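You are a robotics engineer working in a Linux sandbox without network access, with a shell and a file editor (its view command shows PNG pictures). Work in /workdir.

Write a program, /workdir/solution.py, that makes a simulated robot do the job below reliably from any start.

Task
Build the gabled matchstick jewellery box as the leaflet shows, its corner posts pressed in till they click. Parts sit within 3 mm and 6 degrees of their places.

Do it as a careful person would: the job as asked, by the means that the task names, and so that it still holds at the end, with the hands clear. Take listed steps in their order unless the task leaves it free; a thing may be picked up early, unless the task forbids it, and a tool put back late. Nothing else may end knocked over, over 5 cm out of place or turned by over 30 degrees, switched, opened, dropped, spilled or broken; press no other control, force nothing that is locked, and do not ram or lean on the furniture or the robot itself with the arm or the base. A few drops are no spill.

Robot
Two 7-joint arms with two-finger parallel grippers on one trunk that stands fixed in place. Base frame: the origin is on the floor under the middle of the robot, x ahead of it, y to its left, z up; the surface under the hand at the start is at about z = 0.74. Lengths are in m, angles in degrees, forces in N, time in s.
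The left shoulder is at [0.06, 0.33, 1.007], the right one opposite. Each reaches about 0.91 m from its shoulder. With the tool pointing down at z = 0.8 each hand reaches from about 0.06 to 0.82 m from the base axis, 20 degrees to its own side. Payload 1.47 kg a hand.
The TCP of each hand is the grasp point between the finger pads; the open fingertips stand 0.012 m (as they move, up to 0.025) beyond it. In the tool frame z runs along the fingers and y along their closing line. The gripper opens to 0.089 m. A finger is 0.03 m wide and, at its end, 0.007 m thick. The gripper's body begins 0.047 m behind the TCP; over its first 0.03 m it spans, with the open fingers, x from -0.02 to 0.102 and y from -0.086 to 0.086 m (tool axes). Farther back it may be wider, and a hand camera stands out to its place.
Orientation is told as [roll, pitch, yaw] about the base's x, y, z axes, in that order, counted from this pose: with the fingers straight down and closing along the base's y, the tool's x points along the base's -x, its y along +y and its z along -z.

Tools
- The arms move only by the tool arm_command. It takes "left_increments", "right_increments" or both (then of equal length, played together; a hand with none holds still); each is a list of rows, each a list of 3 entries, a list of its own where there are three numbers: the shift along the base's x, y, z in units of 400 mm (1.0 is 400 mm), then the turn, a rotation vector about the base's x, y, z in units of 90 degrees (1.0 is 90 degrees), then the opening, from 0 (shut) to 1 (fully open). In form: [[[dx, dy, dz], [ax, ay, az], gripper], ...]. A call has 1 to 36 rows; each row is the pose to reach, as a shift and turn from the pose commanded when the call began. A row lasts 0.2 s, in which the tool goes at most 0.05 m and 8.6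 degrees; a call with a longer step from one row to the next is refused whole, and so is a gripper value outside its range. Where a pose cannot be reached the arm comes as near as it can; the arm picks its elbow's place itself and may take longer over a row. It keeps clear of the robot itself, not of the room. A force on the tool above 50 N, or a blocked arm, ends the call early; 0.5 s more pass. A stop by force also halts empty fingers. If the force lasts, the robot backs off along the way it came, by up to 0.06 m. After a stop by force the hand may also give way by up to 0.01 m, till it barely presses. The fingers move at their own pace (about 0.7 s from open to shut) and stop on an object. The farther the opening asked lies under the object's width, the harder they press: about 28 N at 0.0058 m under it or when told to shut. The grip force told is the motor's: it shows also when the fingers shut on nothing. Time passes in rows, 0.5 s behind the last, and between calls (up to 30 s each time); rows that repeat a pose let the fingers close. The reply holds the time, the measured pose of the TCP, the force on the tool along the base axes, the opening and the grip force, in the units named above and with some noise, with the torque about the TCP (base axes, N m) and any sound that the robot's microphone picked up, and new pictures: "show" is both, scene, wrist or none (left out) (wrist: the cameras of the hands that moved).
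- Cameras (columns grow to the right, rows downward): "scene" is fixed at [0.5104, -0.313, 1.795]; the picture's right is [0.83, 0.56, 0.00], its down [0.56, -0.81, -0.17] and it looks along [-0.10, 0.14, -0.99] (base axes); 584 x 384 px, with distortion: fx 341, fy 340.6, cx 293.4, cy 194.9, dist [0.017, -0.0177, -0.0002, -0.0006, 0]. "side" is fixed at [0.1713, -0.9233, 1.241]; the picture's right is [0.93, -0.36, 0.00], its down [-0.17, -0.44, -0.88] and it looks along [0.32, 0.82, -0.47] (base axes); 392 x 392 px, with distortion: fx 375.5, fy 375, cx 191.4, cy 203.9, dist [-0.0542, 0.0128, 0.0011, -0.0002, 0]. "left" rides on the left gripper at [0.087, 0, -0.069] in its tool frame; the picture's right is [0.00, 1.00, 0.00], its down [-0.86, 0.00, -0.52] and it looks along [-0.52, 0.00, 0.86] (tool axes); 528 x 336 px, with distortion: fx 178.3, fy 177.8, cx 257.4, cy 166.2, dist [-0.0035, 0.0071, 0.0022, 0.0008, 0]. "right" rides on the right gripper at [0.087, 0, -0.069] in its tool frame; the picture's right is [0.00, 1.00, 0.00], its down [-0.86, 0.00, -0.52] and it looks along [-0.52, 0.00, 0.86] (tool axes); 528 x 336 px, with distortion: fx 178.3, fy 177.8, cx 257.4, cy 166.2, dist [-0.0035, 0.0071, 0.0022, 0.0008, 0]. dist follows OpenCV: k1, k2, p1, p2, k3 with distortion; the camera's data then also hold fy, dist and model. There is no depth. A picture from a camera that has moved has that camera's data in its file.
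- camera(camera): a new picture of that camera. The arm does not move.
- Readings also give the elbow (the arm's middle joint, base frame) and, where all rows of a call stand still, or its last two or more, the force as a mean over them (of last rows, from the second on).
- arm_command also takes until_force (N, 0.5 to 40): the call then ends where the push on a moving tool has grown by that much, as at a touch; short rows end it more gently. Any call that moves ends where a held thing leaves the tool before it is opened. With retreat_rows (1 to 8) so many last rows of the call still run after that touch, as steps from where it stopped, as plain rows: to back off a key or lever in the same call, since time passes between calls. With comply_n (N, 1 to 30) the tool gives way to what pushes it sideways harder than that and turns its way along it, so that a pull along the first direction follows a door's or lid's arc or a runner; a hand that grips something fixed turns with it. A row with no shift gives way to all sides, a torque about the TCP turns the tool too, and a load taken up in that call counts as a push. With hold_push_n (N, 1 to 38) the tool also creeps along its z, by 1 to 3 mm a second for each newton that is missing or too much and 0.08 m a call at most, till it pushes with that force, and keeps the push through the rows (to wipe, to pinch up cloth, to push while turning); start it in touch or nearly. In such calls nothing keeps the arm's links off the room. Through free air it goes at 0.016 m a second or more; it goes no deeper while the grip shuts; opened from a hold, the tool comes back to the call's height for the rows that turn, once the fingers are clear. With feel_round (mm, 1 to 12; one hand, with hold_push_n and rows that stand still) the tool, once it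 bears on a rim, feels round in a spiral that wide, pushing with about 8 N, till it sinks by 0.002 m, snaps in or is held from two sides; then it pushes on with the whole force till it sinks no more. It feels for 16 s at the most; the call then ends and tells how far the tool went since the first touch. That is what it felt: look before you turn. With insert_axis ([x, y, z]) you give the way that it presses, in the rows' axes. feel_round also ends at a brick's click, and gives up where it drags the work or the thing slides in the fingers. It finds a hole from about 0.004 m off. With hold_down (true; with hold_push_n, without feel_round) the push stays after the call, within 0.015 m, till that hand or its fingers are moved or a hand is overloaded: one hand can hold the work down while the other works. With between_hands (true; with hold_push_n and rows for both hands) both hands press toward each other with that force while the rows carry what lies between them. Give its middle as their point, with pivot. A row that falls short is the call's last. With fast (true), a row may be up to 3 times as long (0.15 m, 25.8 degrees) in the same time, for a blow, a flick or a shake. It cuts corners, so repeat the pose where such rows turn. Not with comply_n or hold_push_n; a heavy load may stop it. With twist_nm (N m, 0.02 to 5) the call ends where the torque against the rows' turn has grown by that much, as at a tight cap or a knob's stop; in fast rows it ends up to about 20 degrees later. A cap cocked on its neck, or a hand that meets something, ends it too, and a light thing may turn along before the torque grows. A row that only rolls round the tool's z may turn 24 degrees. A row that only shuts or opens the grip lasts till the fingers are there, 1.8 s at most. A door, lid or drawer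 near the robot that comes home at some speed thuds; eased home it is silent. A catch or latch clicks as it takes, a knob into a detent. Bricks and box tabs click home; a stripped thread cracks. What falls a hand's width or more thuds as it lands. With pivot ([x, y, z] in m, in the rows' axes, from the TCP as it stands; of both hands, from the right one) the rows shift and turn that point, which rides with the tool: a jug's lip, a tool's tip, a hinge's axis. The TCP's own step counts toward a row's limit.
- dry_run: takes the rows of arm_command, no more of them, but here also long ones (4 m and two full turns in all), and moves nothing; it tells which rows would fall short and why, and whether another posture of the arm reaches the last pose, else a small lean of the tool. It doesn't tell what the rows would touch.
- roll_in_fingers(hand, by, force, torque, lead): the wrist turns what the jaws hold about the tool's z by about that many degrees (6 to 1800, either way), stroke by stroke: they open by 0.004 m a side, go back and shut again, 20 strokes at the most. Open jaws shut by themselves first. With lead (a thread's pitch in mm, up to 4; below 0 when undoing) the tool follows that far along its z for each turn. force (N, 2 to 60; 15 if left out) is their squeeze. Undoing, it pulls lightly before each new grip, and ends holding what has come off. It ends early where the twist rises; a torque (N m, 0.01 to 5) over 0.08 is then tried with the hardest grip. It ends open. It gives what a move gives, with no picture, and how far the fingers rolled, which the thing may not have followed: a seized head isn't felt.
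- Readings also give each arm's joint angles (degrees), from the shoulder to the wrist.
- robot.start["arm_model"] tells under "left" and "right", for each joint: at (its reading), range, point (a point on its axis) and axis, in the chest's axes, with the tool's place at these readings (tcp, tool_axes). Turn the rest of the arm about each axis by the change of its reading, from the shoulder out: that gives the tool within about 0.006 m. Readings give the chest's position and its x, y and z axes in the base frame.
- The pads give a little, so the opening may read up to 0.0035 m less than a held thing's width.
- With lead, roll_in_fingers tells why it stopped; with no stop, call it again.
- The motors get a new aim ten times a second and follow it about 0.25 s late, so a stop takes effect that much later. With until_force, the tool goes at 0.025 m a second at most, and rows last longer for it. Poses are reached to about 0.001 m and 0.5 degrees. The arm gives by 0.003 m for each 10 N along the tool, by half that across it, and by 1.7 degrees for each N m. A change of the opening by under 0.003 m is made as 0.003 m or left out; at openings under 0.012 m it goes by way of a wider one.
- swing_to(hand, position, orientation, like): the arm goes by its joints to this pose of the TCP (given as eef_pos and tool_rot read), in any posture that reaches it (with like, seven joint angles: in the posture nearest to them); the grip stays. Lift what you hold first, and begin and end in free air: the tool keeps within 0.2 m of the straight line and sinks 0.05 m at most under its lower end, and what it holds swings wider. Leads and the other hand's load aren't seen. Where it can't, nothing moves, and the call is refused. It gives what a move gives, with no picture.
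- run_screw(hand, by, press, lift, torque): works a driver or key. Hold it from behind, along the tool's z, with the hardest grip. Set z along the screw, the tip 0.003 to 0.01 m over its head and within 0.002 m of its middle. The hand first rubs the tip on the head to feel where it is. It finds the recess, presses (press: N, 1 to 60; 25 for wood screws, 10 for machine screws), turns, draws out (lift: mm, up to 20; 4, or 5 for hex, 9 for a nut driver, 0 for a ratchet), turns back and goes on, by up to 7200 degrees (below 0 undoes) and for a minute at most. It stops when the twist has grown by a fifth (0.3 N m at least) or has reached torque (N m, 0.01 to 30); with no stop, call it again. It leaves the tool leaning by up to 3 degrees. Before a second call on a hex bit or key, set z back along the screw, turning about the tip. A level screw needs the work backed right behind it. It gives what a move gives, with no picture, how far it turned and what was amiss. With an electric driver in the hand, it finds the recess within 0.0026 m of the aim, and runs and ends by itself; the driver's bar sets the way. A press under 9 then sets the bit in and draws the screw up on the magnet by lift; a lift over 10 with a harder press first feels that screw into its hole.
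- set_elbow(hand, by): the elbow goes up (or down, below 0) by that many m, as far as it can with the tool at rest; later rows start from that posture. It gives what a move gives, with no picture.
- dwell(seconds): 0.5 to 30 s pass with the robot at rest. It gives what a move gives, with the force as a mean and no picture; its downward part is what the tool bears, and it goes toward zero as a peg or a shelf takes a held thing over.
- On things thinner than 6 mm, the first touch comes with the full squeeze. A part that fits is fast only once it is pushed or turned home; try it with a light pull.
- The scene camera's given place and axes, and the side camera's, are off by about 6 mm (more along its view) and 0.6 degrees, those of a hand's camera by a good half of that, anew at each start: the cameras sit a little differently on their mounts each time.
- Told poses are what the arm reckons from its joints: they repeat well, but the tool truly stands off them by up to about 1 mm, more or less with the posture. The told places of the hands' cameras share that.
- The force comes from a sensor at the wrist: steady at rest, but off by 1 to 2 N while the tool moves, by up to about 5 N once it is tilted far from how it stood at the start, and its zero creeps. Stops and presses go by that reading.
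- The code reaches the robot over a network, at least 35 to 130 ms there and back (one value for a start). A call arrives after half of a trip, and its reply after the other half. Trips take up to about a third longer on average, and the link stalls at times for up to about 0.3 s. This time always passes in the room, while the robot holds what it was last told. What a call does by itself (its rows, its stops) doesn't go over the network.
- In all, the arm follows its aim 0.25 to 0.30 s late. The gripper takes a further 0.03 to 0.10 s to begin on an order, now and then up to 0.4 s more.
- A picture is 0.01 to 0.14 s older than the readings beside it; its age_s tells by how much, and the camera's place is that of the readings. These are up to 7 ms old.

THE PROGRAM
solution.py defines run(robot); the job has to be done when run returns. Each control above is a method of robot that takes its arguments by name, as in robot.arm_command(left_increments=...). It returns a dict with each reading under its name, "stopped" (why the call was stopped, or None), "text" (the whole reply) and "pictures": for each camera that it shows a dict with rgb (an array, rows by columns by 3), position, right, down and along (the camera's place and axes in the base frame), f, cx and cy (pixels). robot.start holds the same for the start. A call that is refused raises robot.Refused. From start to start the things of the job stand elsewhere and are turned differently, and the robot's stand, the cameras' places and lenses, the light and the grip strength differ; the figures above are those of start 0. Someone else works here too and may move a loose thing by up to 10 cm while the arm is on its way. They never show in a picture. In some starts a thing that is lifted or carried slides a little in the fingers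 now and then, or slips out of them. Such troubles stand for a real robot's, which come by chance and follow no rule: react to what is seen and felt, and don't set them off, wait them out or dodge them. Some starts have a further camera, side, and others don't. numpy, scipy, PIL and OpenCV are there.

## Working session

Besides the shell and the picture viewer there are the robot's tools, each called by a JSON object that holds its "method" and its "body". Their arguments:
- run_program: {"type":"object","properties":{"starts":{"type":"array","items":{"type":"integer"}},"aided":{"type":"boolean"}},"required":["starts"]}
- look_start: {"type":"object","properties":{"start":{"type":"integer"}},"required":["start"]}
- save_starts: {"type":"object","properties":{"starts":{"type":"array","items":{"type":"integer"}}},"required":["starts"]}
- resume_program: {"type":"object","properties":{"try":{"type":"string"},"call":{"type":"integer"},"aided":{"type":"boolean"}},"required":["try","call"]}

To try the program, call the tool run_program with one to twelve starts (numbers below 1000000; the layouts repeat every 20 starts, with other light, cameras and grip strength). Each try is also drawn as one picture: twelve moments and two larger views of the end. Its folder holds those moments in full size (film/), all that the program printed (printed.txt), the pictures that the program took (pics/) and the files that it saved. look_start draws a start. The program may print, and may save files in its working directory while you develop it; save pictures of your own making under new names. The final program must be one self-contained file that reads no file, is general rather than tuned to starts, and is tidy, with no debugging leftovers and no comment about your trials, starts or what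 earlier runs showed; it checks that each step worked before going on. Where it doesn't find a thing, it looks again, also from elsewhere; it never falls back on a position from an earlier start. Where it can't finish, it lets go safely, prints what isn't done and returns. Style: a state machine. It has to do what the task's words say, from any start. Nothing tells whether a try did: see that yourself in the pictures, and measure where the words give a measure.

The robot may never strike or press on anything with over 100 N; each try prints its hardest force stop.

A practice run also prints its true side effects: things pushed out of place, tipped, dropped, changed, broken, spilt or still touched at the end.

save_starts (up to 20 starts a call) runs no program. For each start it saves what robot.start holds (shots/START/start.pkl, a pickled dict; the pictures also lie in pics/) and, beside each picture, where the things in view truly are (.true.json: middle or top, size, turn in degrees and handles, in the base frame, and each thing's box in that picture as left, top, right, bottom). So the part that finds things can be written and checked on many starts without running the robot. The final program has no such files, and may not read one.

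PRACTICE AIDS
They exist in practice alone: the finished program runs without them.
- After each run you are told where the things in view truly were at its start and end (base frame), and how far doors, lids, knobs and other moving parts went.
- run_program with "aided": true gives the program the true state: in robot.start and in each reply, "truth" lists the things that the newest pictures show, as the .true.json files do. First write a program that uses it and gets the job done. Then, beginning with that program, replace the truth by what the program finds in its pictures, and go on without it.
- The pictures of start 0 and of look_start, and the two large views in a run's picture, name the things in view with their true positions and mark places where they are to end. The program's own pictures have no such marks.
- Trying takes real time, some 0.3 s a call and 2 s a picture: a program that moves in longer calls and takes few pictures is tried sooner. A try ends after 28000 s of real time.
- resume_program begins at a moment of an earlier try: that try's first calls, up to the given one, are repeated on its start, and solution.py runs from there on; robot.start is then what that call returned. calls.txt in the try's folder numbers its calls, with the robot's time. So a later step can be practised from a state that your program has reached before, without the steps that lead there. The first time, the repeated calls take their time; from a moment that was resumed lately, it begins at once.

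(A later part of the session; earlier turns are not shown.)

```bash
cd /workdir && cat src/50_world.py
```

```text
# --------------------------------------------------------------------------
# What the robot knows of its table, and how it looks and moves about there.
# --------------------------------------------------------------------------

VIEW_SPREAD = np.array([1, 1, 1, 0.15, 0.15, 0.15])
KIT = ((LID, 1), (BASE, 1), (ROOF, 2), (LONG_WALL, 2), (END_WALL, 2), (GABLE, 2), (POST, 4), (CUSHION, 1),
       (DISH, 2), (RIDGE, 1), (FINIAL, 2))


def green_patch(views):
    """The pose of the board from the green of its mat, or None if that is not all in view."""
    cell = 4
    grid = np.moveaxis(np.mgrid[100:1100:cell, -800:800:cell, BOARD_HEIGHT:BOARD_HEIGHT + 1], 0, -1)[:, :, 0]
    green = np.zeros(grid.shape[:2], bool)
    for view in views:
        places, depth = view.project(grid)
        r, g, b = np.moveaxis(view.colours(places), -1, 0)
        green |= (depth > 0) & view.inside(places) & (g > 1.25 * r + 4) & (g > 1.05 * b)
    green = ndimage.binary_opening(green)
    labels, count = ndimage.label(ndimage.maximum_filter(green, 50))
    if not count:
        return None
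    largest = green & (labels == np.bincount(labels[green]).argmax())
    centre, size, yaw = cv2.minAreaRect(grid[largest][:, :2].astype(np.float32))
    if np.abs(np.sort(size) - (320, 820)).max() > 35:
        return None
    return placed(*centre, BOARD_HEIGHT, (yaw + 90 * (size[0] > size[1]) + 90) % 180 - 90)


class World:
    def __init__(self, robot):
        self.robot = robot
        self.hands = [Hand(robot, "left"), Hand(robot, "right")]
        self.board = self.table = None
        self.racks, self.built, self.loose = [], [], []

    @property
    def scene(self):
        return [self.table, self.board] + self.racks + self.built + self.loose if self.board else []

    def other(self, hand):
        return self.hands[hand is self.hands[0]]

    def relief(self, without=None, spaces=(LEAFLET_SPACE,)):
        bodies = [body for body in self.scene[1:] if body is not without]
        return Relief(bodies + [Body(space, self.board.pose) for space in spaces if self.board])

    def picture(self, camera):
        mounts = {hand.name: hand.mount for hand in self.hands}
        view = View(self.robot.camera(camera=camera)["pictures"][camera], mounts.get(camera, np.eye(4)))
        view.hands = [Body(gripper(hand.width).from_camera if hand.name == camera else gripper(hand.width), hand.tool)
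                      for hand in self.hands]
        return view

    def travel(self, hand, goal, joints, relief):
        """Lifts the hand, swings it over and lowers it to the goal; False if there is no such way."""
        other = self.other(hand)
        if other.load:
            relief = Relief([Body(other.load.kind, other.seen @ other.in_hand)], relief)
        stops = route(hand, other, relief, goal, joints)
        if stops is None:
            return False
        if gap(stops[0][0], hand.tool)[0] > 3:
            hand.glide(stops[0][0])
        try:
            for stop in stops[1:]:
                hand.swing(*stop)
        except self.robot.Refused:
            return False
        if gap(goal, hand.aim)[0] > 1:
            hand.glide(goal)
        return True

    def lift_clear(self, hand):
        """Raises the hand till it and its load are above the things beside them."""
        sunk = -self.relief(spaces=()).under(hand.tool[None], hand.outline(), 12)[0]
        hand.withdraw(np.clip(sunk + 12, 15, 130) + max(hand.force[2], 0) / 1.5)

    def take_up(self, hand, tools, relief, beside=None):
        """Goes to the first of these tool poses that is free and within reach."""
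        other = self.other(hand)
        obstacle = other.chain.balls(other.joints if beside is None else beside, other.width)
        tools = tools[relief.under(tools, hand.outline(), 12) > 14]
        for batch in np.split(tools, range(40, len(tools), 40))[:8] if len(tools) else ():
            joints, good = hand.chain.solve(batch)
            good &= (hand.chain.room(joints) > 6) & (relief.under_arm(hand.chain, joints) > 0)
            good &= apart(hand.chain.balls(joints, hand.width), obstacle) > 5
            if any(self.travel(hand, batch[k], joints[k], relief) for k in np.flatnonzero(good)[:3]):
                return True
        return False

    def park(self, hand):
        spots = np.array([pose((x, hand.side * 540, 1070), pointing(180 + hand.side * 35)) for x in (300, 360)])
        if gap(hand.tool, spots[0])[0] > 70 and not self.take_up(hand, spots, self.relief()):
            raise Hitch(f"the {hand.name} hand found no way aside")

    def make_way(self, hand):
        """Parks the other hand, and this one first if it stands in the way."""
        try:
            self.park(self.other(hand))
        except Hitch:
            self.park(hand)
            self.park(self.other(hand))

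    def look_down(self, hand, spot, yaw, height, relief):
        """A view from straight above a spot, or from as near to that as the arm gets."""
        inward = unit((hand.chain.shoulder - spot) * (1, 1, 0))
        options = sorted(itertools.product((0, 40, 80, 130, 200), (0, 40, 80, 130), (0, 25, -25, 50, -50, 90, -90)),
                         key=lambda o: o[0] + o[1] + abs(o[2]))
        tools = []
        for back, rise, swerve in options:
            axes = pointing(yaw + swerve, 24)
            tools.append(pose(spot + inward * back + EZ * (height + rise) - axes @ hand.camera[:3, 3], axes))
        if not self.take_up(hand, np.array(tools), relief):
            return None
        hand.set_opening(0)
        hand.settle()
        return self.picture(hand.name)

    def find_board(self):
        for hand in self.hands:
            self.park(hand)
        views = [self.picture("scene")]
        frame = green_patch(views)
        for hand in self.hands:
            if frame is None:
                views.append(self.look_down(hand, np.array([500, hand.side * 200, BOARD_HEIGHT]), 180, 450, self.relief()))
                self.park(hand)
                frame = green_patch([view for view in views if view])
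        if frame is None:
            raise Hitch("the board was not found")
        if self.board is None:
            self.board, self.table = Body(PLAIN_BOARD, frame), Body(TABLE_TOP, frame)
        elif np.any(np.array(gap(frame, self.board.pose)) > (20, 3)):
            move = frame @ inverse(self.board.pose)
            for body in self.scene:
                body.pose = move @ body.pose

    def tour(self, shift):
        """Views of the whole board, with each hand's camera fitted to them."""
        relief = self.relief(spaces=(LEAFLET_SPACE, UNSEEN_SPACE))
        views = {}
        for hand in self.hands:
            self.make_way(hand)
            stations = ((-170, 400, -20), (50, 400, 30), (80, 230, -30), (60, 70, -70), (-140, 70, -20), (-150, 240, 40))
            taken = [self.look_down(hand, carry(self.board.pose, (x + shift, hand.side * (y - shift), 0)),
                                    180 + hand.side * yaw, 240, relief) for x, y, yaw in stations]
            views[hand] = [view for view in taken if view]
        return self.calibrate(views)

    def close_ups(self, spot):
        """Views of a spot from three sides."""
        relief = self.relief()
        spot = spot - EZ * max(relief.headroom(spot, 12) - 15, 0)
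        for hand in sorted(self.hands, key=lambda h: np.linalg.norm(spot - h.chain.shoulder)):
            self.make_way(hand)
            toward = spot - hand.chain.shoulder
            yaw = np.degrees(np.arctan2(toward[1], toward[0]))
            taken = [self.look_down(hand, spot + turn(EZ * yaw) @ (x, y, 0), 180 + yaw, 160, relief)
                     for x, y in ((0, 70), (-80, 0), (0, -70))]
            views = [view for view in taken if view]
            if len(views) > 1:
                self.locate(views)
                return views
        return []

    def calibrate(self, views):
        """Fits the place of the board, and that of each camera on its hand, to the outline and grid of the mat."""
        every = sum(views.values(), [])
        mounts = [Unknown(taken, (3, 3, 3, 0.4, 0.4, 0.4)) for taken in views.values()]
        stand = Unknown(self.scene, (10, 10, 0.3, 0.02, 0.02, 1), self.board.pose)
        for self.board.shape, reaches in ((PLAIN_BOARD, (20, 12, 6)), (BOARD, (4, 3, 2))):
            fit(every, [self.board], self.scene, mounts + [stand], reaches)
        for hand, mount in zip(views, mounts):
            hand.mount = hand.mount @ twist(mount.step)
        for view in every:
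            fit([view], [self.board], self.scene, [Unknown([view], VIEW_SPREAD / 2)], (2, 2))
        return every

    def locate(self, views, held=(), movable=()):
        """Fits the views to the board and the box; returns the unknowns and the matches."""
        unknowns = [Unknown([view], VIEW_SPREAD) for view in views] + list(movable)
        matches = fit(views, [self.board] + self.built, self.scene + list(held), unknowns, (4, 2.5, 1.5))
        share, count = support(matches, self.board)
        if count > 40 and share < 0.35:
            raise Lost("the board is not where it was")
        return unknowns, matches

    def look(self, hands, movable=()):
        """Views from these hands where they stand, with the unknowns and matches that place them."""
        reply = self.robot.dwell(seconds=0.5)
        for hand in self.hands:
            hand.read(reply)
            hand.check_load()
            if hand.load:
                hand.load.pose = hand.seen @ hand.in_hand
        views = [self.picture(hand.name) for hand in hands]
        unknowns, matches = self.locate(views, [hand.load for hand in self.hands if hand.load], movable)
        self.note(hands, views)
        return views, unknowns, matches

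    @staticmethod
    def note(hands, views):
        for hand, view in zip(hands, views):
            hand.shift = view.pose @ inverse(view.told @ hand.mount)

    def follow_load(self, hand, views, wide):
        """Tries out whether the load has slid or turned in the fingers; returns the share of its edges found."""
        part, pads = hand.load, pose(EZ * (gripper(hand.width).tip - 10))
        down = unit(-hand.tool[2, :3] * (1, 0, 1))
        drops = (-3, 0, 3, 6, 9, 12)
        guesses = [(drop, 0, 0) for drop in drops] + [(0, 4, 0), (0, -4, 0), (0, 0, 4), (0, 0, -4)]
        if wide:
            guesses = itertools.product(drops, (-4, 0, 4), range(-16, 17, 4))
        trials = []
        for drop, aside, spin in guesses:
            slide = pads @ pose(down * drop + np.cross(EY, down) * aside, turn(EY * spin)) @ inverse(pads)
            part.pose = hand.seen @ slide @ hand.gripped
            matches = fit(views, [part], self.scene + [part], [Unknown([part], SLID, hand.seen)], (3, 1.5))
            in_hand = inverse(hand.seen) @ part.pose
            moved = np.abs(carry(in_hand, part.kind.corners) - carry(hand.gripped, part.kind.corners)).max() > 1.8
            trials.append((evidence(matches, part) - 12 * moved, support(matches, part)[0], moved, in_hand))
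        _, share, moved, in_hand = max(trials, key=lambda trial: trial[0])
        if share < 0.33 and not wide:
            return self.follow_load(hand, views, True)
        if moved:
            TRACE("slid", step_of(in_hand @ inverse(hand.gripped)), share, wide)
            hand.gripped, hand.in_hand, hand.doubt = in_hand, in_hand, SLID
        return share

    def measure_load(self, hand, watchers, carrier, wide):
        """Finds how the load lies in the fingers, and how the box and the load's carrier stand beneath it."""
        part = hand.load
        movable = [Unknown(self.built, (0.4, 0.4, 0.02, 0.02, 0.02, 0.15), self.built[0].pose)]
        if carrier in self.built[1:]:
            movable.append(Unknown([carrier], (0.3, 0.3, 0.1, 0.1, 0.1, 0.2)))
        views, unknowns, settled = self.look(watchers, movable)
        self.follow_load(hand, views, wide)
        part.pose = hand.seen @ hand.gripped
        slide = Unknown([part], hand.doubt, hand.seen)
        slide.advance(step_of(hand.in_hand @ inverse(hand.gripped)))
        matches = fit(views, [part], self.scene + [part], unknowns + [slide], (3, 2, 1.5), settled)
        self.note(watchers, views)
        hand.in_hand = inverse(hand.seen) @ part.pose
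        TRACE("measure", views, part, matches + settled, slide)

    def refit(self, part, views, guesses):
        """Fits a part from each of these poses and keeps the best fit; returns the share of its edges found."""
        trials = []
        for part.pose in guesses:
            matches = fit(views, [part], self.scene, [Unknown([part], FREE / 3, pose(part.middle))], (4, 2.5, 1.5))
            trials.append((evidence(matches, part) + 12 * (not trials), support(matches, part)[0], part.pose))
        _, share, part.pose = max(trials, key=lambda trial: trial[0])
        return share

    def watch(self, worker, goal, anew):
        """Brings the other hand's camera to where it sees the load go down to the goal; if anew, to another place."""
        observer, load = self.other(worker), worker.load
        points = carry(raised(goal, load.kind.stroke + 3), load.kind.core[:60])
        points = points[np.argsort(points[:, 2])[:30]]
        spot = points.mean(0)
        tool = worker.tool_for(raised(goal, load.kind.stroke + 3))
        relief = self.relief()
        options = []
        for azimuth, elevation, distance in itertools.product(range(0, 360, 20), (15, 28, 40, 52), (175, 210, 260)):
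            back = turn(EZ * azimuth) @ turn(EY * -elevation) @ EX
            eye = spot + back * distance
            sights = points + (eye - points) * np.linspace(0.03, 0.8, 40)[:, None, None]
            hidden = (relief.headroom(sights, 1) < 0) | gripper(worker.width).holds(carry(inverse(tool), sights))
            merit = (1.1 - hidden.any(0).mean()) * (0.25 + abs(back @ tool[:3, 1])) / distance
            if anew and np.linalg.norm(eye - carry(observer.tool, observer.camera[:3, 3])) < 90:
                merit /= 3
            for roll in (0, 45, -45):
                right = unit(np.cross(EZ, back))
                axes = np.column_stack([right, np.cross(right, back), -back]) @ turn(EZ * roll) @ turn(EX * -8)
                options.append((merit * (1 - abs(roll) / 400), pose(eye, axes) @ inverse(observer.camera)))
        tools = np.array([tool for _, tool in sorted(options, key=lambda option: -option[0])])
        tools = tools[np.linalg.norm(tools[:, :3, 3] - 250 * tools[:, :3, 2] - observer.chain.shoulder, axis=1) < 720]
        postures = worker.chain.solve(np.array([worker.tool, worker.tool_for(goal), raised(worker.tool, 40)]),
                                      worker.joints)[0]
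        observer.set_opening(0)
        around = Relief([Body(load.kind, frame) for frame in (goal, worker.seen @ worker.in_hand)], relief)
        return self.take_up(observer, tools, around, postures)

    def take_stock(self, views, centre, reach, efforts):
        """Within reach of the centre, checks the loose parts and looks for all that are missing."""
        for part in [part for part in self.loose if np.all(np.abs(part.middle - centre)[:2] < reach)]:
            before = part.pose
            if confirm(views, [part], self.scene, FLAT / 3 if part.flat else FREE / 3, (2, 2)) < 0.4:
                part.pose = before
                if gain(views, part, [body for body in self.scene if body is not part]) < 0.35:
                    self.loose.remove(part)
        levels = self.relief(spaces=()).levels(centre, reach) if max(efforts) else [TABLE_HEIGHT, BOARD_HEIGHT]
        volume = Volume(views, np.r_[centre[:2] - reach, TABLE_HEIGHT - 3], np.r_[centre[:2] + reach, max(levels) + 100])
        for body in self.scene[2:]:
            volume.claim(body)
        for effort in efforts:
            for kind, count in self.missing():
                for part, *rack in find(kind, count, volume, views, self.scene, levels, effort):
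                    (self.built if kind is BASE else self.loose).append(part)
                    part.vague = np.max(reach) > 200 and (kind is FINIAL or not part.flat)
                    self.racks += [r for r in rack if all(gap(r.pose, known.pose)[0] > 15 for known in self.racks)]
                    for body in [part] + rack:
                        volume.claim(body)

    def rack_of(self, part):
        """The rack that the part stands in, in a list."""
        return [rack for rack in self.racks if rack.shape is part.kind.rack and part.flat
                and gap(rack.pose, part.pose)[0] < 3]

    def missing(self):
        counts = [(kind, count - sum(part.kind is kind for part in self.built + self.loose)) for kind, count in KIT]
        return [(kind, count) for kind, count in counts if count > 0]
```

```bash
cd /workdir && cat src/60_builder.py
```

```text
# --------------------------------------------------------------------------
# The state machine.
# --------------------------------------------------------------------------

SEARCH = 0.75 * np.array([(0, 0), (0, 0), (1, 0), (-1, 0), (0, 1), (0, -1), (0, 0), (1, 1), (-1, -1), (1, -1), (-1, 1),
                          (2, 0), (-2, 0), (0, 2), (0, -2)])
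CHAMFERED = (POST, DISH, CUSHION)
MOST_HITCHES, MOST_SURVEYS = 24, 8


class Job:
    """One part on its way to a seat or, with no seat, to a place where it is put down."""

    def __init__(self, part, plans, seat, carrier):
        self.part, self.plans = part, plans
        self.cost = sum(plan.cost for plan in plans)
        self.watchers, self.clicks = [], 0
        self.head_for(seat, carrier, plans[-1].put, part.kind.stroke if seat else 0)

    def head_for(self, seat, carrier, frame, stroke):
        self.seat, self.carrier, self.place, self.stroke = seat, carrier, inverse(carrier.pose) @ frame, stroke
        self.attempts = self.hitches = 0

    @property
    def plan(self):
        return self.plans[0]

    @property
    def hand(self):
        return self.plan.hand

    @property
    def goal(self):
        return self.carrier.pose @ self.place

    @property
    def height(self):
        """How far the held part is above its place."""
        return (carry(self.hand.seen @ self.hand.in_hand, self.part.kind.middle) - carry(self.goal, self.part.kind.middle))[2]


class Builder:
    """Each state is a method that returns the next one."""

    def __init__(self, robot):
        self.world = World(robot)
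        self.steps = [list(step) for step in LEAFLET]
        self.job = self.spot = None
        self.banned = set()
        self.hitches = self.surveys = self.looks = 0
        self.board_lost = False

    def run(self):
        state = self.survey
        while state:
            try:
                state = state()
            except (Hitch, self.world.robot.Refused) as hitch:
                print(f"Hitch: {hitch}.")
                self.hitches += 1
                self.board_lost |= isinstance(hitch, Lost)
                state = self.recover if self.hitches < MOST_HITCHES else self.give_up

    def survey(self):
        """Looks over the whole board, from other places each time."""
        world = self.world
        self.surveys += 1
        if self.surveys > MOST_SURVEYS:
            return self.give_up
        world.find_board()
        views = world.tour((-30, 0, 30)[self.surveys % 3])
        self.board_lost = False
        world.take_stock(views, world.board.pose[:3, 3], np.array([225, 495]), range(min(self.surveys, 3)))
        return self.survey if world.missing() and self.surveys < 2 else self.choose

    def inspect(self):
        """Looks closely round a spot for the parts that are missing."""
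        world = self.world
        self.looks += 1
        if self.looks > 12:
            return self.give_up
        views = world.close_ups(self.spot)
        if views:
            world.take_stock(views, self.spot, np.array([135, 135]), (1, 2))
        return self.survey if world.missing() else self.choose

    def choose(self):
        """Picks the next part, its seat, the hand and the grip."""
        world = self.world
        seats = next((step for step in self.steps if step), None)
        if seats is None:
            return self.finish
        parts = [part for part in world.loose if any(part.kind is seat.kind for seat in seats)]
        if not parts or not world.built:
            return self.survey
        for part in parts:
            if part.vague:
                return self.doubt(part)
        seats = sorted(seats, key=lambda seat: (seat.kind is CUSHION, -self.frame_of(seat)[0, 3]))
        seats = [seat for seat in seats if any(part.kind is seat.kind for part in parts)]
        in_the_way = [part for part in parts if not part.flat or gap(part.pose, world.built[0].pose)[0] < 130]
        pairs = itertools.product(in_the_way[:1], seats) if in_the_way else itertools.product(parts, seats[:1])
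        pairs = [(part, seat) for part, seat in pairs if part.kind is seat.kind]
        self.job = self.job_for(pairs, direct) or self.detour(pairs)
        if self.job is None:
            print(f"No way was found to take the {pairs[0][0].kind.name}.")
            self.banned.clear()
            return self.doubt(pairs[0][0])
        self.job.part.pose = self.job.plan.pick
        return self.approach

    def doubt(self, part):
        """Forgets where a part lies, so that it is looked for anew."""
        self.world.loose.remove(part)
        self.spot, self.job = part.middle, None
        return self.inspect

    def carrier_of(self, seat):
        return next(part for part in self.world.built if part.kind is seat.carrier)

    def frame_of(self, seat):
        return self.carrier_of(seat).pose @ seat.place

    def berths(self, part, seat, spaces):
        relief = self.world.relief(part, spaces)
        return (Berth(part.kind, part.pose, relief, 35, upward(part.kind, part.pose)),
                Berth(part.kind, self.frame_of(seat), relief, part.kind.stroke + 20))

    def job_for(self, pairs, planner):
        """The cheapest job that brings one of these parts to its seat, well away from the leaflet if it can."""
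        for spaces in ((LEAFLET_SPACE,), ()):
            options = [(part, planner(self.world.hands, *self.berths(part, seat, spaces), self.banned), seat)
                       for part, seat in pairs]
            jobs = [Job(part, plans, seat, self.carrier_of(seat)) for part, plans, seat in options if plans]
            if jobs:
                return min(jobs, key=lambda job: job.cost)
        return None

    def detour(self, pairs):
        """A job for a part that lies awkwardly: to be put down on the way, to change hands, or both."""
        return self.stopover(*pairs[0], direct) or self.job_for(pairs[:1], relay) or self.stopover(*pairs[0], relay)

    def stopover(self, part, seat, planner):
        hands = self.world.hands
        source, target = self.berths(part, seat, ())
        for frame in free_places(part.kind, source.around):
            stop = Berth(part.kind, frame, source.around, 35)
            plans = direct(hands, source, stop, self.banned)
            if plans and planner(hands, stop, target, ()):
                return Job(part, plans, None, self.world.board)
        return None

    def approach(self):
        """Brings the open fingers over the part and checks that it is still there."""
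        world, part, plan, hand = self.world, self.job.part, self.job.plan, self.job.hand
        world.make_way(hand)
        hand.set_opening(plan.pick_opening)
        relief = world.relief(spaces=())
        over = pose(upward(part.kind, part.pose) * 25) @ part.pose @ plan.grip
        over = raised(over, max(15 - relief.under(over[None], hand.outline(), 12)[0], 0))
        if not world.travel(hand, over, hand.chain.solve(over, plan.pick_joints)[0][0], world.relief()):
            self.banned.add(plan.key)
            return self.choose
        views = world.look([hand])[0]
        before, racks = part.pose, world.rack_of(part)
        spread = FLAT / 6 if racks else FLAT / 2 if part.flat else FREE / 4
        share = confirm(views, [part] + racks, world.scene, spread, (5, 3, 2))
        colours = gain(views, part, [body for body in world.scene if body is not part])
        TRACE("pick", views, part, share, before, colours)
        if share + 0.5 * colours < 0.6 or astray(part, before)[0] > 5:
            return self.doubt(part)
        return self.grasp

    def grasp(self):
        """Goes down round the part, closes and lifts it."""
        world, job, part, plan, hand = self.world, self.job, self.job.part, self.job.plan, self.job.hand
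        tool = inverse(hand.shift) @ part.pose @ plan.grip
        above = pose(upward(part.kind, part.pose) * 25) @ tool
        self.banned.add(plan.key)
        if not hand.glide(raised(above, max(hand.aim[2, 3] - above[2, 3] - 3, 0)), above, tool, stride=4.5, rest=1,
                          until_force=7):
            raise Hitch(f"the fingers met something beside the {part.kind.name}")
        hand.hold(part, plan, FIRM if part.flat else SLID)
        self.banned.remove(plan.key)
        world.loose.remove(part)
        plan.pick, job.clicks = part.pose, hand.clicks
        hand.glide(pose(upward(part.kind, part.pose) * 16) @ hand.aim, stride=4, until_force=20)
        return self.hand_over if len(job.plans) > 1 else self.carry

    def hand_over(self):
        """Holds the part out for the other hand, which takes it on."""
        world, job, (first, second) = self.world, self.job, self.job.plans
        giver, taker, part = first.hand, second.hand, job.part
        if not world.travel(giver, first.put @ first.grip, first.put_joints, world.relief()):
            raise Hitch(f"there is no way to hold the {part.kind.name} out")
        giver.shift = taker.shift = np.eye(4)
        part.pose = giver.tool @ giver.in_hand @ inverse(first.put) @ second.pick
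        tool = part.pose @ second.grip
        ready = tool @ placed(z=-RELAY_BACK)
        taker.set_opening(second.pick_opening)
        if not world.travel(taker, ready, taker.chain.solve(ready, second.pick_joints)[0][0], world.relief()):
            raise Hitch(f"the other hand cannot get to the {part.kind.name}")
        giver.settle()
        taker.glide(tool @ placed(z=-45), stride=20)
        try:
            if not taker.glide(tool, stride=4.5, rest=1, until_force=5):
                raise Hitch(f"the other hand met the {part.kind.name}")
            taker.hold(part, second, 2 * SLID)
        except Hitch:
            taker.glide(ready, stride=15)
            raise
        job.plans = [second]
        job.clicks = taker.clicks
        giver.let_go(first.put_opening)
        giver.glide(giver.aim @ placed(z=-RELAY_BACK), stride=15)
        return self.carry

    def carry(self):
        """Takes the part to above its place and brings the other camera there."""
        world, job, hand = self.world, self.job, self.job.hand
        over = raised(job.goal, job.stroke + 10) @ inverse(hand.in_hand)
        over = raised(over, max(15 - world.relief(spaces=()).under(over[None], hand.outline(), 12)[0], 0))
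        if gap(over, hand.tool)[0] > 25:
            world.make_way(hand)
            if not world.travel(hand, over, hand.chain.solve(over, job.plan.put_joints)[0][0], world.relief()):
                raise Hitch(f"there is no way over for the {job.part.kind.name}")
        job.watchers = [hand] + [world.other(hand)] * world.watch(hand, job.goal, job.attempts > 0)
        return self.align

    def align(self):
        """Brings the part just over the mouth of its place, a little to one side if it did not go in before."""
        world, job, hand, kind = self.world, self.job, self.job.hand, self.job.part.kind
        for look in range(4):
            world.measure_load(hand, job.watchers, job.carrier, look == 0 and job.attempts % 5 == 1)
            offset = turn(EZ * np.degrees(np.arctan2(*job.carrier.pose[1::-1, 0]))) @ np.r_[SEARCH[job.attempts], 0]
            mouth = pose(offset) @ raised(job.goal, job.stroke + 2.5)
            miss = np.abs(job.part.corners - carry(mouth, kind.corners)).max(0)
            if miss[:2].max() > 0.35 or miss[2] > 1.5:
                tool = hand.tool_for(mouth)
                if hand.aim[2, 3] > tool[2, 3] + 6:
                    hand.glide(raised(tool, hand.aim[2, 3] - tool[2, 3]))
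                    hand.glide(raised(tool, 6), stride=4.5, until_force=6)
                hand.poise(tool)
            if miss.max() < 2.5:
                break
        return self.insert

    def sink(self):
        """Lowers the part, feeling its way at the mouth and near the bottom; True if it rests in its place."""
        job, hand = self.job, self.job.hand
        steps = itertools.chain((4, 2, 3), itertools.repeat(3))
        while job.height > -4:
            before = job.height
            if 12 < before < job.stroke - 5:
                free = hand.lower(before - 4, 4, until_force=8, comply_n=3, rest=1)
            else:
                free = hand.lower(next(steps), 1, rest=1, until_force=8)
            TRACE("insert", hand, job.height)
            if not free or hand.touching or job.height > before - 0.2:
                break
        return job.height < min(max(job.stroke / 2, 2), 15) + 12 * (job.seat is None)

    def insert(self):
        """Lowers the part into its place; if it sticks, eases it in or lifts it for another attempt."""
        job, hand = self.job, self.job.hand
        hand.tare()
        home = self.sink()
        if job.part.kind in CHAMFERED or job.height < job.stroke - 8:
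            for options in (dict(comply_n=3), dict(feel_round=2.5))[:1 + (job.part.kind in CHAMFERED)]:
                if not home:
                    before = job.height
                    hand.bear_down(10, 8, **options)
                    hand.ease()
                    TRACE("insert", hand, job.height)
                    home = job.height < before - 2.5 and self.sink()
        if home:
            return self.release
        hand.withdraw(job.stroke + 4 - job.height + max(hand.force[2], 0) / 2)
        job.attempts += 1
        if job.attempts == len(SEARCH):
            job.hitches = 3
            raise Hitch(f"the {job.part.kind.name} did not go in")
        return self.carry if job.attempts % 6 == 0 else self.align

    def release(self):
        """Lets go and lifts the hand clear."""
        world, job, hand = self.world, self.job, self.job.hand
        hand.ease()
        world.loose.append(job.part)
        hand.let_go(job.plan.put_opening)
        world.lift_clear(hand)
        if job.seat is None:
            return self.doubt(job.part)
        return self.press if job.part.kind is POST and hand.clicks == job.clicks else self.verify

    def press(self):
        """Presses on the top of the post with the shut fingertips till it clicks."""
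        job, hand = self.job, self.job.hand
        tips = gripper(0).tips @ hand.seen[:3, :3].T
        lowest = tips[tips[:, 2] < tips[:, 2].min() + 2.5].mean(0)
        tool = inverse(hand.shift) @ pose(carry(job.goal, EZ * POST.high[2]) - lowest, hand.seen[:3, :3])
        hand.glide(raised(tool, max(hand.aim[2, 3] - tool[2, 3], 15)), opening=0, rest=2)
        hand.tare()
        if not hand.glide(raised(tool, 5), stride=3, rest=1, until_force=5):
            raise Hitch("the post is not in its socket")
        for _ in range(16):
            hand.lower(6 if hand.force[2] < 25 else 3, 1.5, comply_n=3)
            TRACE("press", hand.force, hand.tool[2, 3] - tool[2, 3])
            if hand.clicks > job.clicks or hand.force[2] > 40 or hand.tool[2, 3] < tool[2, 3] - 4:
                break
        self.world.lift_clear(hand)
        if hand.clicks == job.clicks:
            raise Hitch("the post did not click")
        return self.verify

    def verify(self):
        """Checks that the part sits in its seat."""
        world, job, part = self.world, self.job, self.job.part
        views = world.look(job.watchers)[0]
        share = world.refit(part, views, [job.goal, part.pose, raised(job.goal, 4), raised(job.goal, job.stroke)])
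        distance, angle = astray(part, job.goal)
        TRACE("verify", views, part, share, job.goal, 0)
        if part.kind is not POST and (share < 0.3 or distance > 2.3 or angle > 4.5):
            raise Hitch(f"the {part.kind.name} does not sit in its place")
        if job.carrier.kind is BASE and part.kind is not LID:
            part.pose = job.goal
        world.loose.remove(part)
        world.built.append(part)
        next(step for step in self.steps if step).remove(job.seat)
        self.banned.clear()
        self.job, self.looks = None, 0
        return self.choose

    def recover(self):
        """After a hitch: goes on with a part that is still held, or puts it back; else looks for it."""
        world, job = self.world, self.job
        for hand in world.hands:
            hand.settle()
            hand.tare()
        if job is None:
            return self.survey
        hand, part = job.hand, job.part
        if hand.holding:
            job.hitches += 1
            if job.hitches > 2 and job.seat is None:
                return self.abandon
            if job.hitches > 2 or len(job.plans) > 1:
                self.banned.add(job.plan.key)
                job.plan.put_joints, job.plan.put_opening, job.plans = job.plan.pick_joints, job.plan.pick_opening, [job.plan]
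                job.head_for(None, world.board, job.plan.pick, 12)
            world.lift_clear(hand)
            return self.carry
        if hand.load:
            hand.let_go(job.plan.pick_opening)
            world.loose.append(part)
        world.lift_clear(hand)
        if self.board_lost:
            return self.survey
        return self.doubt(part) if part in world.loose else self.choose

    def abandon(self):
        """Sets a held part down on whatever lies beneath it."""
        world, hand, part = self.world, self.job.hand, self.job.part
        hand.lower(hand.tool[2, 3] - TABLE_HEIGHT, 4.5, until_force=4)
        world.loose.append(part)
        hand.let_go(self.job.plan.pick_opening)
        world.lift_clear(hand)
        return self.doubt(part)

    def give_up(self):
        """Lets go safely and tells what is not done."""
        try:
            if self.job and self.job.hand.holding:
                self.abandon()
            self.finish()
        except (Hitch, self.world.robot.Refused) as hitch:
            print(f"Hitch: {hitch}.")
        print("Not done:", ", ".join(seat.kind.name for step in self.steps for seat in step) or "the last check")

    def finish(self):
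        """Takes the hands clear."""
        for hand in self.world.hands:
            self.world.make_way(hand)


def run(robot):
    Builder(robot).run()
```

```bash
cd /workdir && cat dev/trace.py dev/replay.py dev/core.py rs.sh build.sh dev/plan2.py
```

```text
# ---- development only ----
import time, pickle, os, sys
np.set_printoptions(precision=2, suppress=True, linewidth=200)
_T0 = time.time(); _N = [0]; _LOG = open('log.txt', 'w', buffering=1); _CALLS = [0]
def LOG(*a): print(*a, file=_LOG)
def _extra(text):
    return [l for l in text.split('\n') if not any(k in l for k in ('_eef_pos', '_tool_rot', '_contact_force', '_moment', '_width', '_grasp_force', '_joint angles', '_elbow', 'chest ', 'clock:', 'joints allow', 'mean force'))]
def _overlay(view, matches, part, scale=3):
    im = cv2.resize(view.rgb.astype(np.uint8)[:, :, ::-1], None, fx=scale, fy=scale, interpolation=cv2.INTER_CUBIC)
    for m in matches:
        if m['view'] is not view: continue
        r, _, P = misfit(m); pl = view.project(P)[0]
        a = (view.pixels(pl) + 0.5) * scale - 0.5
        for p, w, rr in zip(a, m['weight'], r):
            col = (255, 0, 255) if w < 0.3 else ((255, 255, 0) if m['body'] is not part else (0, 255, 0)) if abs(rr) < 0.9 else (0, 255, 255)
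            cv2.circle(im, tuple(np.round(p * 16).astype(int)), 16, col, -1, cv2.LINE_AA, 4)
    c = view.pixels(view.project(part.middle)[0]) * scale
    x0 = int(np.clip(c[0] - 300, 0, im.shape[1] - 600)); y0 = int(np.clip(c[1] - 250, 0, im.shape[0] - 500))
    return im[y0:y0 + 500, x0:x0 + 600]
def _save(tag, views, matches, part):
    _N[0] += 1
    name = '%03d_%s.jpg' % (_N[0], tag); cv2.imwrite(name, np.hstack([_overlay(v, matches, part) for v in views])); return name
_TRUTH = {}
_NAMES = {'cushion': 'ring cushion', 'dish': 'earring dish', 'lid': 'lid board', 'gable': 'gable end', 'post': 'corner post'}
def _true(part):
    ts = [t for t in _TRUTH.get('last', []) if t['name'] == _NAMES.get(part.kind.name, part.kind.name)]
    if not ts: return ''
    t = min(ts, key=lambda t: np.linalg.norm(np.array(t['centre']) * 1000 - part.middle))
    if np.linalg.norm(np.array(t['centre']) * 1000 - part.middle) > 40: return ''
    return 'true-seen %s tilt %s' % ((np.array(t['centre']) * 1000 - part.middle).round(1), t['tilt'])
def TRACE(tag, *a):
    B = _TRUTH['builder']
    if isinstance(tag, Kind):
        if a[1] > 0.4 and 'VERBOSE' in globals(): LOG('      find', tag.name, 'score %.2f share %.2f gain %.2f' % a[:3], a[3].middle.round(1), 'up', a[3].pose[2, :3])
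    elif tag in ('pick', 'verify'):
        views, part, share, ref, col = a
        ms = [m for m in (match_edges(v, part, B.world.scene + v.hands, 2, 3) for v in views) if m]
        LOG('   ', tag, part.kind.name, 'share %.2f col %.2f' % (share, col), 'off', part.middle - carry(ref, part.kind.middle), turn_of(part.pose[:3, :3] @ ref[:3, :3].T), 'shift', B.job.hand.seen[:3, 3] - B.job.hand.tool[:3, 3], _true(part), _save(tag, views, ms, part))
    elif tag == 'measure':
        views, part, ms, slide = a; job = B.job
        LOG('    measure', 'share %.2f n %d' % support(ms, part), 'slide', slide.step.round(1), 'off', part.middle - carry(job.goal, part.kind.middle), turn_of(part.pose[:3, :3] @ job.goal[:3, :3].T), _true(part), _save(tag, views, ms, part))
    elif tag == 'insert':
        h = a[0]
        LOG('    insert h %.2f' % a[1], 'F', h.force, 'M', (h.wrench - h.zero)[3:], 'lat', ((h.seen @ h.in_hand)[:3, 3] - B.job.goal[:3, 3])[:2])
    elif tag == 'closed':
        LOG('    closed w %.1f' % a[0].width, 'F', a[0].force, 'before', step_of(a[1]), 'after', step_of(a[2]))
    else:
        LOG('   ', tag, *a)
class _Spy:
    def __init__(self, robot): self._r = robot; self.start = robot.start; self.Refused = robot.Refused
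    def __getattr__(self, name):
        f = getattr(self._r, name)
        def call(**k):
            try: r = f(**k)
            except self._r.Refused as e:
                LOG('      REFUSED', name, str(e)[:200]); raise
            _CALLS[0] += 1
            if r.get('truth'): _TRUTH['last'] = r['truth']
            ex = _extra(r['text']) if name != 'camera' else ''
            if ex or r['stopped']: LOG('      #%d' % _CALLS[0], name, (r['stopped'] or '')[:70], str([e for e in ex if e != r['stopped']])[:200])
            return r
        return call
def _shared():
    d = {k: v for k, v in globals().items() if isinstance(v, Shape)}
    d.update({'rack_' + k: v.rack for k, v in list(d.items()) if isinstance(v, Kind) and v.rack})
    d.update({'seat%d_%d' % (i, j): s for i, st in enumerate(LEAFLET) for j, s in enumerate(st)})
    d.update({'class_' + k: v for k, v in globals().items() if isinstance(v, type) and v.__module__ == Builder.__module__})
    d['robot'] = _TRUTH['robot']
    return d
def _dump(b, name):
    ids = {id(v): k for k, v in _shared().items()}
    class P(pickle.Pickler):
        def persistent_id(self, o): return ids.get(id(o))
    for h in b.world.hands: h.reply = {k: h.reply[k] for k in ('text', 'stopped')}
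    os.makedirs('st', exist_ok=True)
    with open('st/%d_%s.pkl' % (_CALLS[0], name), 'wb') as f: P(f).dump(b)
def _load(path):
    d = _shared()
    class U(pickle.Unpickler):
        def persistent_load(self, k): return d[k]
    return U(open(path, 'rb')).load()
def _wrap(name):
    f = getattr(Builder, name)
    def g(self):
        j = self.job
        info = ''
        if name == 'approach':
            ln = lambda t: np.degrees(np.arccos(np.clip(-t[2, 2], -1, 1)))
            info = '%s %s cost %.1f lean %.0f/%.0f w %.0f open %.0f/%.0f at %s to %s' % (j.part.kind.name, j.hand.name, j.plan.cost, ln(j.plan.pick @ j.plan.grip), ln(j.plan.put @ j.plan.grip), j.plan.width, j.plan.pick_opening, j.plan.put_opening, j.part.middle.round(0), j.goal[:3, 3].round(0))
        if name == 'align': info = 'watchers %d' % len(j.watchers)
        if name == 'approach' and len(j.plans) > 1: info += ' RELAY'
        if name == 'approach' and j.seat is None: info += ' STOP'
        LOG('#%d %.0fs' % (_CALLS[0], time.time() - _T0), name, info)
        _dump(self, name)
        try: return f(self)
        except Hitch as e:
            LOG('    HITCH', e); raise
    g.__name__ = name
    setattr(Builder, name, g)
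for _n in 'survey inspect choose approach grasp hand_over abandon carry align enter insert press release verify finish recover give_up'.split():
    if hasattr(Builder, _n): _wrap(_n)
def run(robot):
    _TRUTH['robot'] = _Spy(robot)
    if 'RESUME' in globals():
        b = _load(RESUME); n, state = os.path.basename(RESUME)[:-4].split('_', 1)
        _CALLS[0] = int(n); real = getattr(b, state)
        def first():
            del b.survey
            return real
        b.survey = first
    else:
        b = Builder(_TRUTH['robot'])
    _TRUTH['builder'] = b
    if 'SETUP' in globals(): SETUP(b)
    b.run()
    LOG('END #%d %.0fs' % (_CALLS[0], time.time() - _T0), 'left', [s.kind.name for st in b.steps for s in st])
    print('END #%d %.0fs' % (_CALLS[0], time.time() - _T0), 'hitches', b.hitches, 'left', len([s for st in b.steps for s in st]))
# offline access to the states and pictures of a dev run
exec(open('/workdir/dev/core.py').read())
import os
class FakeRobot:
    class Refused(Exception): pass
def _shared():
    d = {k: v for k, v in globals().items() if isinstance(v, Shape)}
    d.update({'rack_' + k: v.rack for k, v in list(d.items()) if isinstance(v, Kind) and v.rack})
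    d.update({'seat%d_%d' % (i, j): s for i, st in enumerate(LEAFLET) for j, s in enumerate(st)})
    d.update({'class_' + k: v for k, v in globals().items() if isinstance(v, type)})
    d['robot'] = FakeRobot()
    return d
def states(run): return sorted((int(f.split('_')[0]), f[:-4].split('_',1)[1]) for f in os.listdir(f'/workdir/runs/{run}/st'))
def state(run, n, name):
    d = _shared()
    class U(pickle.Unpickler):
        def persistent_load(self, k): return d[k]
    return U(open(f'/workdir/runs/{run}/st/{n}_{name}.pkl', 'rb')).load()
def shots(run):
    fs=[f for f in sorted(glob.glob(f'/workdir/runs/{run}/pics/*.png'),key=lambda f:int(os.path.basename(f).split('_')[0])) if '/000_' not in f]
    cam=[int(l.split()[0]) for l in open(f'/workdir/runs/{run}/calls.txt') if l.split()[-1]=='camera']
    return dict(zip(cam[-len(fs):],fs))
def views_at(b, files):
    w=b.world; vs=[]
    for f in files:
        h=[h for h in w.hands if h.name in f][0]
        v=View(loadpic(f),h.mount); h.tool=v.told@inverse(h.camera); vs.append((h,v))
    for h,v in vs:
        v.hands=[Body(gripper(g.width).from_camera if g is h else gripper(g.width),g.tool) for g in w.hands]
    return [h for h,v in vs],[v for h,v in vs]
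import glob,json,sys,pickle,time
def TRACE(*a): pass
for _f in sorted(glob.glob('/workdir/src/*.py')):
    exec(compile(open(_f).read(),_f,'exec'))
np.set_printoptions(precision=2,suppress=True,linewidth=170)
def loadpic(path):
    c=json.load(open(path.replace('.png','.json')))
    c['rgb']=cv2.imread(path)[:,:,::-1].copy()
    return c
def overlay(view,matches,scale=3,crop=None,found=True):
    im=cv2.resize(view.rgb.astype(np.uint8)[:,:,::-1],None,fx=scale,fy=scale,interpolation=cv2.INTER_CUBIC)
    for m in matches:
        if m['view'] is not view: continue
        r,_,P=misfit(m);pl=view.project(P)[0]
        a=(view.pixels(pl)+0.5)*scale-0.5;b=(view.pixels(pl-r[:,None]*m['normal'])+0.5)*scale-0.5
        for p,q,w,rr in zip(a,b,m['weight'],r):
            col=(255,0,255) if w<0.3 else (255,255,0) if abs(rr)<0.9 else (0,255,255)
            cv2.circle(im,tuple(np.round(p*16).astype(int)),16,col,-1,cv2.LINE_AA,4)
            if w>=0.3 and found: cv2.line(im,tuple(np.round(p*16).astype(int)),tuple(np.round(q*16).astype(int)),col,1,cv2.LINE_AA,4)
    if crop: im=im[int(crop[1]*scale):int(crop[3]*scale),int(crop[0]*scale):int(crop[2]*scale)]
    return im
def render(view,bodies,step=1):
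    H,W=view.rgb.shape[:2]
    u,v=np.meshgrid(np.arange(0,W,step),np.arange(0,H,step))
    K=np.array([[view.scale[0],0,view.centre[0]],[0,view.scale[1],view.centre[1]],[0,0,1]])
    pl=cv2.undistortPoints(np.c_[u.ravel(),v.ravel()].astype(float)[:,None],K,view.dist).reshape(u.shape+(2,))*view.f
    return draw(view,pl,bodies)[0].astype(np.uint8)[:,:,::-1]
def tile(ims,cols,out='/workdir/v/a.png'):
    H=max(i.shape[0] for i in ims);W=max(i.shape[1] for i in ims)
    ims=[cv2.copyMakeBorder(np.ascontiguousarray(i),0,H-i.shape[0],0,W-i.shape[1],0) for i in ims]
    while len(ims)%cols: ims.append(np.zeros_like(ims[0]))
    cv2.imwrite(out,np.vstack([np.hstack(ims[r:r+cols]) for r in range(0,len(ims),cols)]))
def unproj(view,uv):
    K=np.array([[view.scale[0],0,view.centre[0]],[0,view.scale[1],view.centre[1]],[0,0,1]])
    return cv2.undistortPoints(np.array(uv,float).reshape(-1,1,2),K,view.dist).reshape(-1,2)*view.f
def onplane(view,uv,axis,val):
    d=view.rays(unproj(view,uv));return view.eye+d*((val-view.eye[axis])/d[:,axis])[:,None]
def tri(obs):
    A=np.zeros((3,3));b=np.zeros(3)
    for v,uv in obs:
        d=unit(v.rays(unproj(v,uv))[0]);M=np.eye(3)-np.outer(d,d);A+=M;b+=M@v.eye
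    return np.linalg.solve(A,b)
def ortho(view,frame,xr,yr,res):
    xs=np.arange(xr[0],xr[1],res);ys=np.arange(yr[1],yr[0],-res)
    X,Y=np.meshgrid(xs,ys);P=carry(frame,np.stack([X,Y,0*X],-1))
    im=np.clip(view.colours(view.project(P)[0]),0,255).astype(np.uint8)[:,:,::-1].copy()
    st=5 if res<0.12 else 10 if res<0.3 else 20
    for x in np.arange(np.ceil(xr[0]/st)*st,xr[1],st):
        c=int(round((x-xr[0])/res));cv2.line(im,(c,0),(c,8),(255,255,0));cv2.putText(im,'%d'%x,(c-8,20),0,0.35,(255,255,0),1)
        for y in np.arange(np.ceil(yr[0]/st)*st,yr[1],st): cv2.circle(im,(c,int(round((yr[1]-y)/res))),1,(255,255,0),-1)
    for y in np.arange(np.ceil(yr[0]/st)*st,yr[1],st):
        r=int(round((yr[1]-y)/res));cv2.line(im,(0,r),(8,r),(255,255,0));cv2.putText(im,'%d'%y,(10,r+4),0,0.35,(255,255,0),1)
    return im
#!/bin/bash
# usage: rs.sh RUN CALL_state [extra dev files]   builds a dev solution that resumes from a saved state
cd /workdir; echo "RESUME='/workdir/runs/$1/st/$2.pkl'" > dev/_resume.py; ls runs/$1/st/$2.pkl; shift 2; ./build.sh dev/trace.py dev/_resume.py "$@"
#!/bin/bash
# usage: build.sh [extra dev files]
cd /workdir; cat src/*.py "$@" > solution.py; python -m py_compile solution.py && wc -l solution.py
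# planner on synthetic drops: usage plan2.py RUN kind rest yaw dx dy
exec(open('/workdir/dev/replay.py').read())
KINDS={k.name.replace(' ','_'):k for k,_ in KIT}
def lean(t): return np.degrees(np.arccos(-t[2,2].clip(-1,1)))
def advance_to(b,kind):
    w=b.world
    for step in b.steps:
        if any(s.kind is kind for s in step): return
        for s in list(step):
            p=[p for p in w.loose if p.kind is s.kind][0]; w.loose.remove(p); p.pose=b.frame_of(s); w.built.append(p); step.remove(s)
run=sys.argv[1]
for name in sys.argv[2:]:
    kind=KINDS[name]
    for ri in range(1,len(kind.rests)):
        for yaw in (20,130):
            n=[s for s in states(run) if s[1]=='choose'][0][0]
            b=state(run,n,'choose'); w=b.world; advance_to(b,kind)
            part=[p for p in w.loose if p.kind is kind][0]
            places=[f for f in free_places(kind,w.relief(part)) if abs(f[2,:3]@kind.rests[ri][2]-1)<1e-3]
            if not places: print(name,ri,'no place'); continue
            f=places[0]; m=carry(f,kind.middle); part.pose=pose(m)@placed(yaw=yaw)@pose(-m)@f
            t=time.time(); seat=[s for st in b.steps for s in st if s.kind is kind][0]
            job=b.job_for([(part,seat)],direct) or b.detour([(part,seat)])
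            print(name,ri,yaw,m.round(),'%.0fs'%(time.time()-t),'NONE' if job is None else ('STOP ' if job.seat is None else '')+' | '.join('%s w%.0f c%.1f lean %.0f/%.0f'%(p.hand.name,p.width,p.cost,lean(p.pick@p.grip),lean(p.put@p.grip)) for p in job.plans),flush=True)
```

```bash
cd /workdir && cat runs/019_start0/printed.txt | tail -50; grep -n -E "HITCH|REFUSED|approach|#[0-9]+ (arm|swing)" runs/019_start0/log.txt | cut -c1-260 | head -120
```

```text
Hitch: the left hand did not get where it was sent.
Hitch: the left hand did not get where it was sent.
Hitch: the ridge does not sit in its place.
No way was found to take the ridge.
No way was found to take the ridge.
No way was found to take the ridge.
No way was found to take the ridge.
No way was found to take the ridge.
No way was found to take the ridge.
No way was found to take the ridge.
No way was found to take the ridge.
No way was found to take the ridge.
No way was found to take the ridge.
No way was found to take the ridge.
No way was found to take the ridge.
Not done: ridge, finial, finial
END #1105 2746s hitches 3 left 3
3:#53 133s approach post right cost 0.2 lean 0/0 w 18 open 34/34 at [372.  89. 794.] to [611. -46. 767.]
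19:      #90 arm_command  ['heard: snap']
24:#94 247s approach post right cost 0.2 lean 0/0 w 18 open 34/34 at [372. 141. 794.] to [ 611. -205.  767.]
36:      #126 arm_command  ['the right tool went since the first touch: [-0.0003, -0.0029, -0.0041]']
48:      #147 arm_command  ['the right tool went since the first touch: [-0.0022, -0.003, -0.0035]']
50:      #150 arm_command stopped in row 5 (right hand): the force on the tool changed by as muc []
59:      #168 arm_command stopped in row 8 (right hand): it sank and bears again, or is held fro ['the right tool went since the first touch: [-0.0011, -0.0006, -0.0064]']
66:      #178 arm_command  ['heard: snap']
71:#182 616s approach post right cost 0.2 lean 0/0 w 18 open 34/34 at [372. 193. 794.] to [ 527. -206.  767.]
86:      #218 arm_command  ['heard: snap']
91:#222 731s approach post right cost 0.2 lean 0/0 w 18 open 34/34 at [372. 245. 794.] to [527. -46. 767.]
101:      #256 arm_command  ['the right tool went since the first touch: [0.0016, -0.0011, -0.0015]']
107:      #265 arm_command  ['heard: snap']
112:#269 909s approach dish right cost 3.4 lean 0/0 w 34 open 50/50 at [ 374. -365.  763.] to [569. -78. 757.]
129:#312 1011s approach dish right cost 3.7 lean 0/0 w 34 open 50/50 at [ 340. -437.  763.] to [ 569. -172.  757.]
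146:#356 1090s approach cushion left cost 4.3 lean 0/0 w 50 open 66/66 at [ 392. -269.  762.] to [ 569. -126.  757.]
156:      #395 arm_command  ['left hand out of reach, approached as far as the arm can: row 3 (row 3: the arm is stretched; short by 0.002 m and 4.0 degrees)']
157:    HITCH the left hand did not get where it was sent
163:      #406 arm_command  ['left hand out of reach, approached as far as the arm can: row 1 (row 1: the arm is stretched; short by 0.006 m and 2.0 degrees)']
164:    HITCH the left hand did not get where it was sent
180:      #444 arm_command stopped in row 8 (left hand): it sank and bears again, or is held from ['the left tool went since the first touch: [0.0002, 0.003, -0.0104]']
187:#452 1328s approach long wall right cost 0.3 lean 0/0 w 5 open 21/21 at [579. 145. 788.] to [ 611. -126.  767.]
214:#506 1452s approach long wall left cost 0.3 lean 10/10 w 5 open 21/21 at [626. 145. 788.] to [ 526. -126.  767.]
260:#601 1683s approach end wall right cost 0.2 lean 0/0 w 5 open 21/21 at [533.  89. 788.] to [ 569. -206.  767.]
283:#650 1797s approach end wall left cost 0.2 lean 0/0 w 5 open 21/21 at [533. 200. 788.] to [569. -46. 767.]
301:#689 1876s approach lid right cost 0.5 lean 10/10 w 14 open 30/30 at [ 412. -126.  769.] to [ 569. -125.  842.]
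316:#728 1955s approach gable right cost 0.3 lean 0/0 w 9 open 25/25 at [483. 149. 778.] to [ 569. -200.  847.]
332:#769 2037s approach gable right cost 0.4 lean 0/0 w 9 open 25/25 at [431. 150. 778.] to [568. -52. 847.]
349:#808 2112s approach roof panel right cost 5.7 lean 20/15 w 24 open 40/40 at [ 599. -351.  762.] to [ 599. -126.  868.]
365:#844 2178s approach roof panel right cost 3.3 lean 0/35 w 24 open 40/40 at [ 487. -351.  762.] to [ 538. -126.  868.]
381:#886 2246s approach ridge right cost 2.3 lean 0/0 w 7 open 23/23 at [ 562. -495.  768.] to [ 568. -126.  886.]
395:    HITCH the ridge does not sit in its place
```

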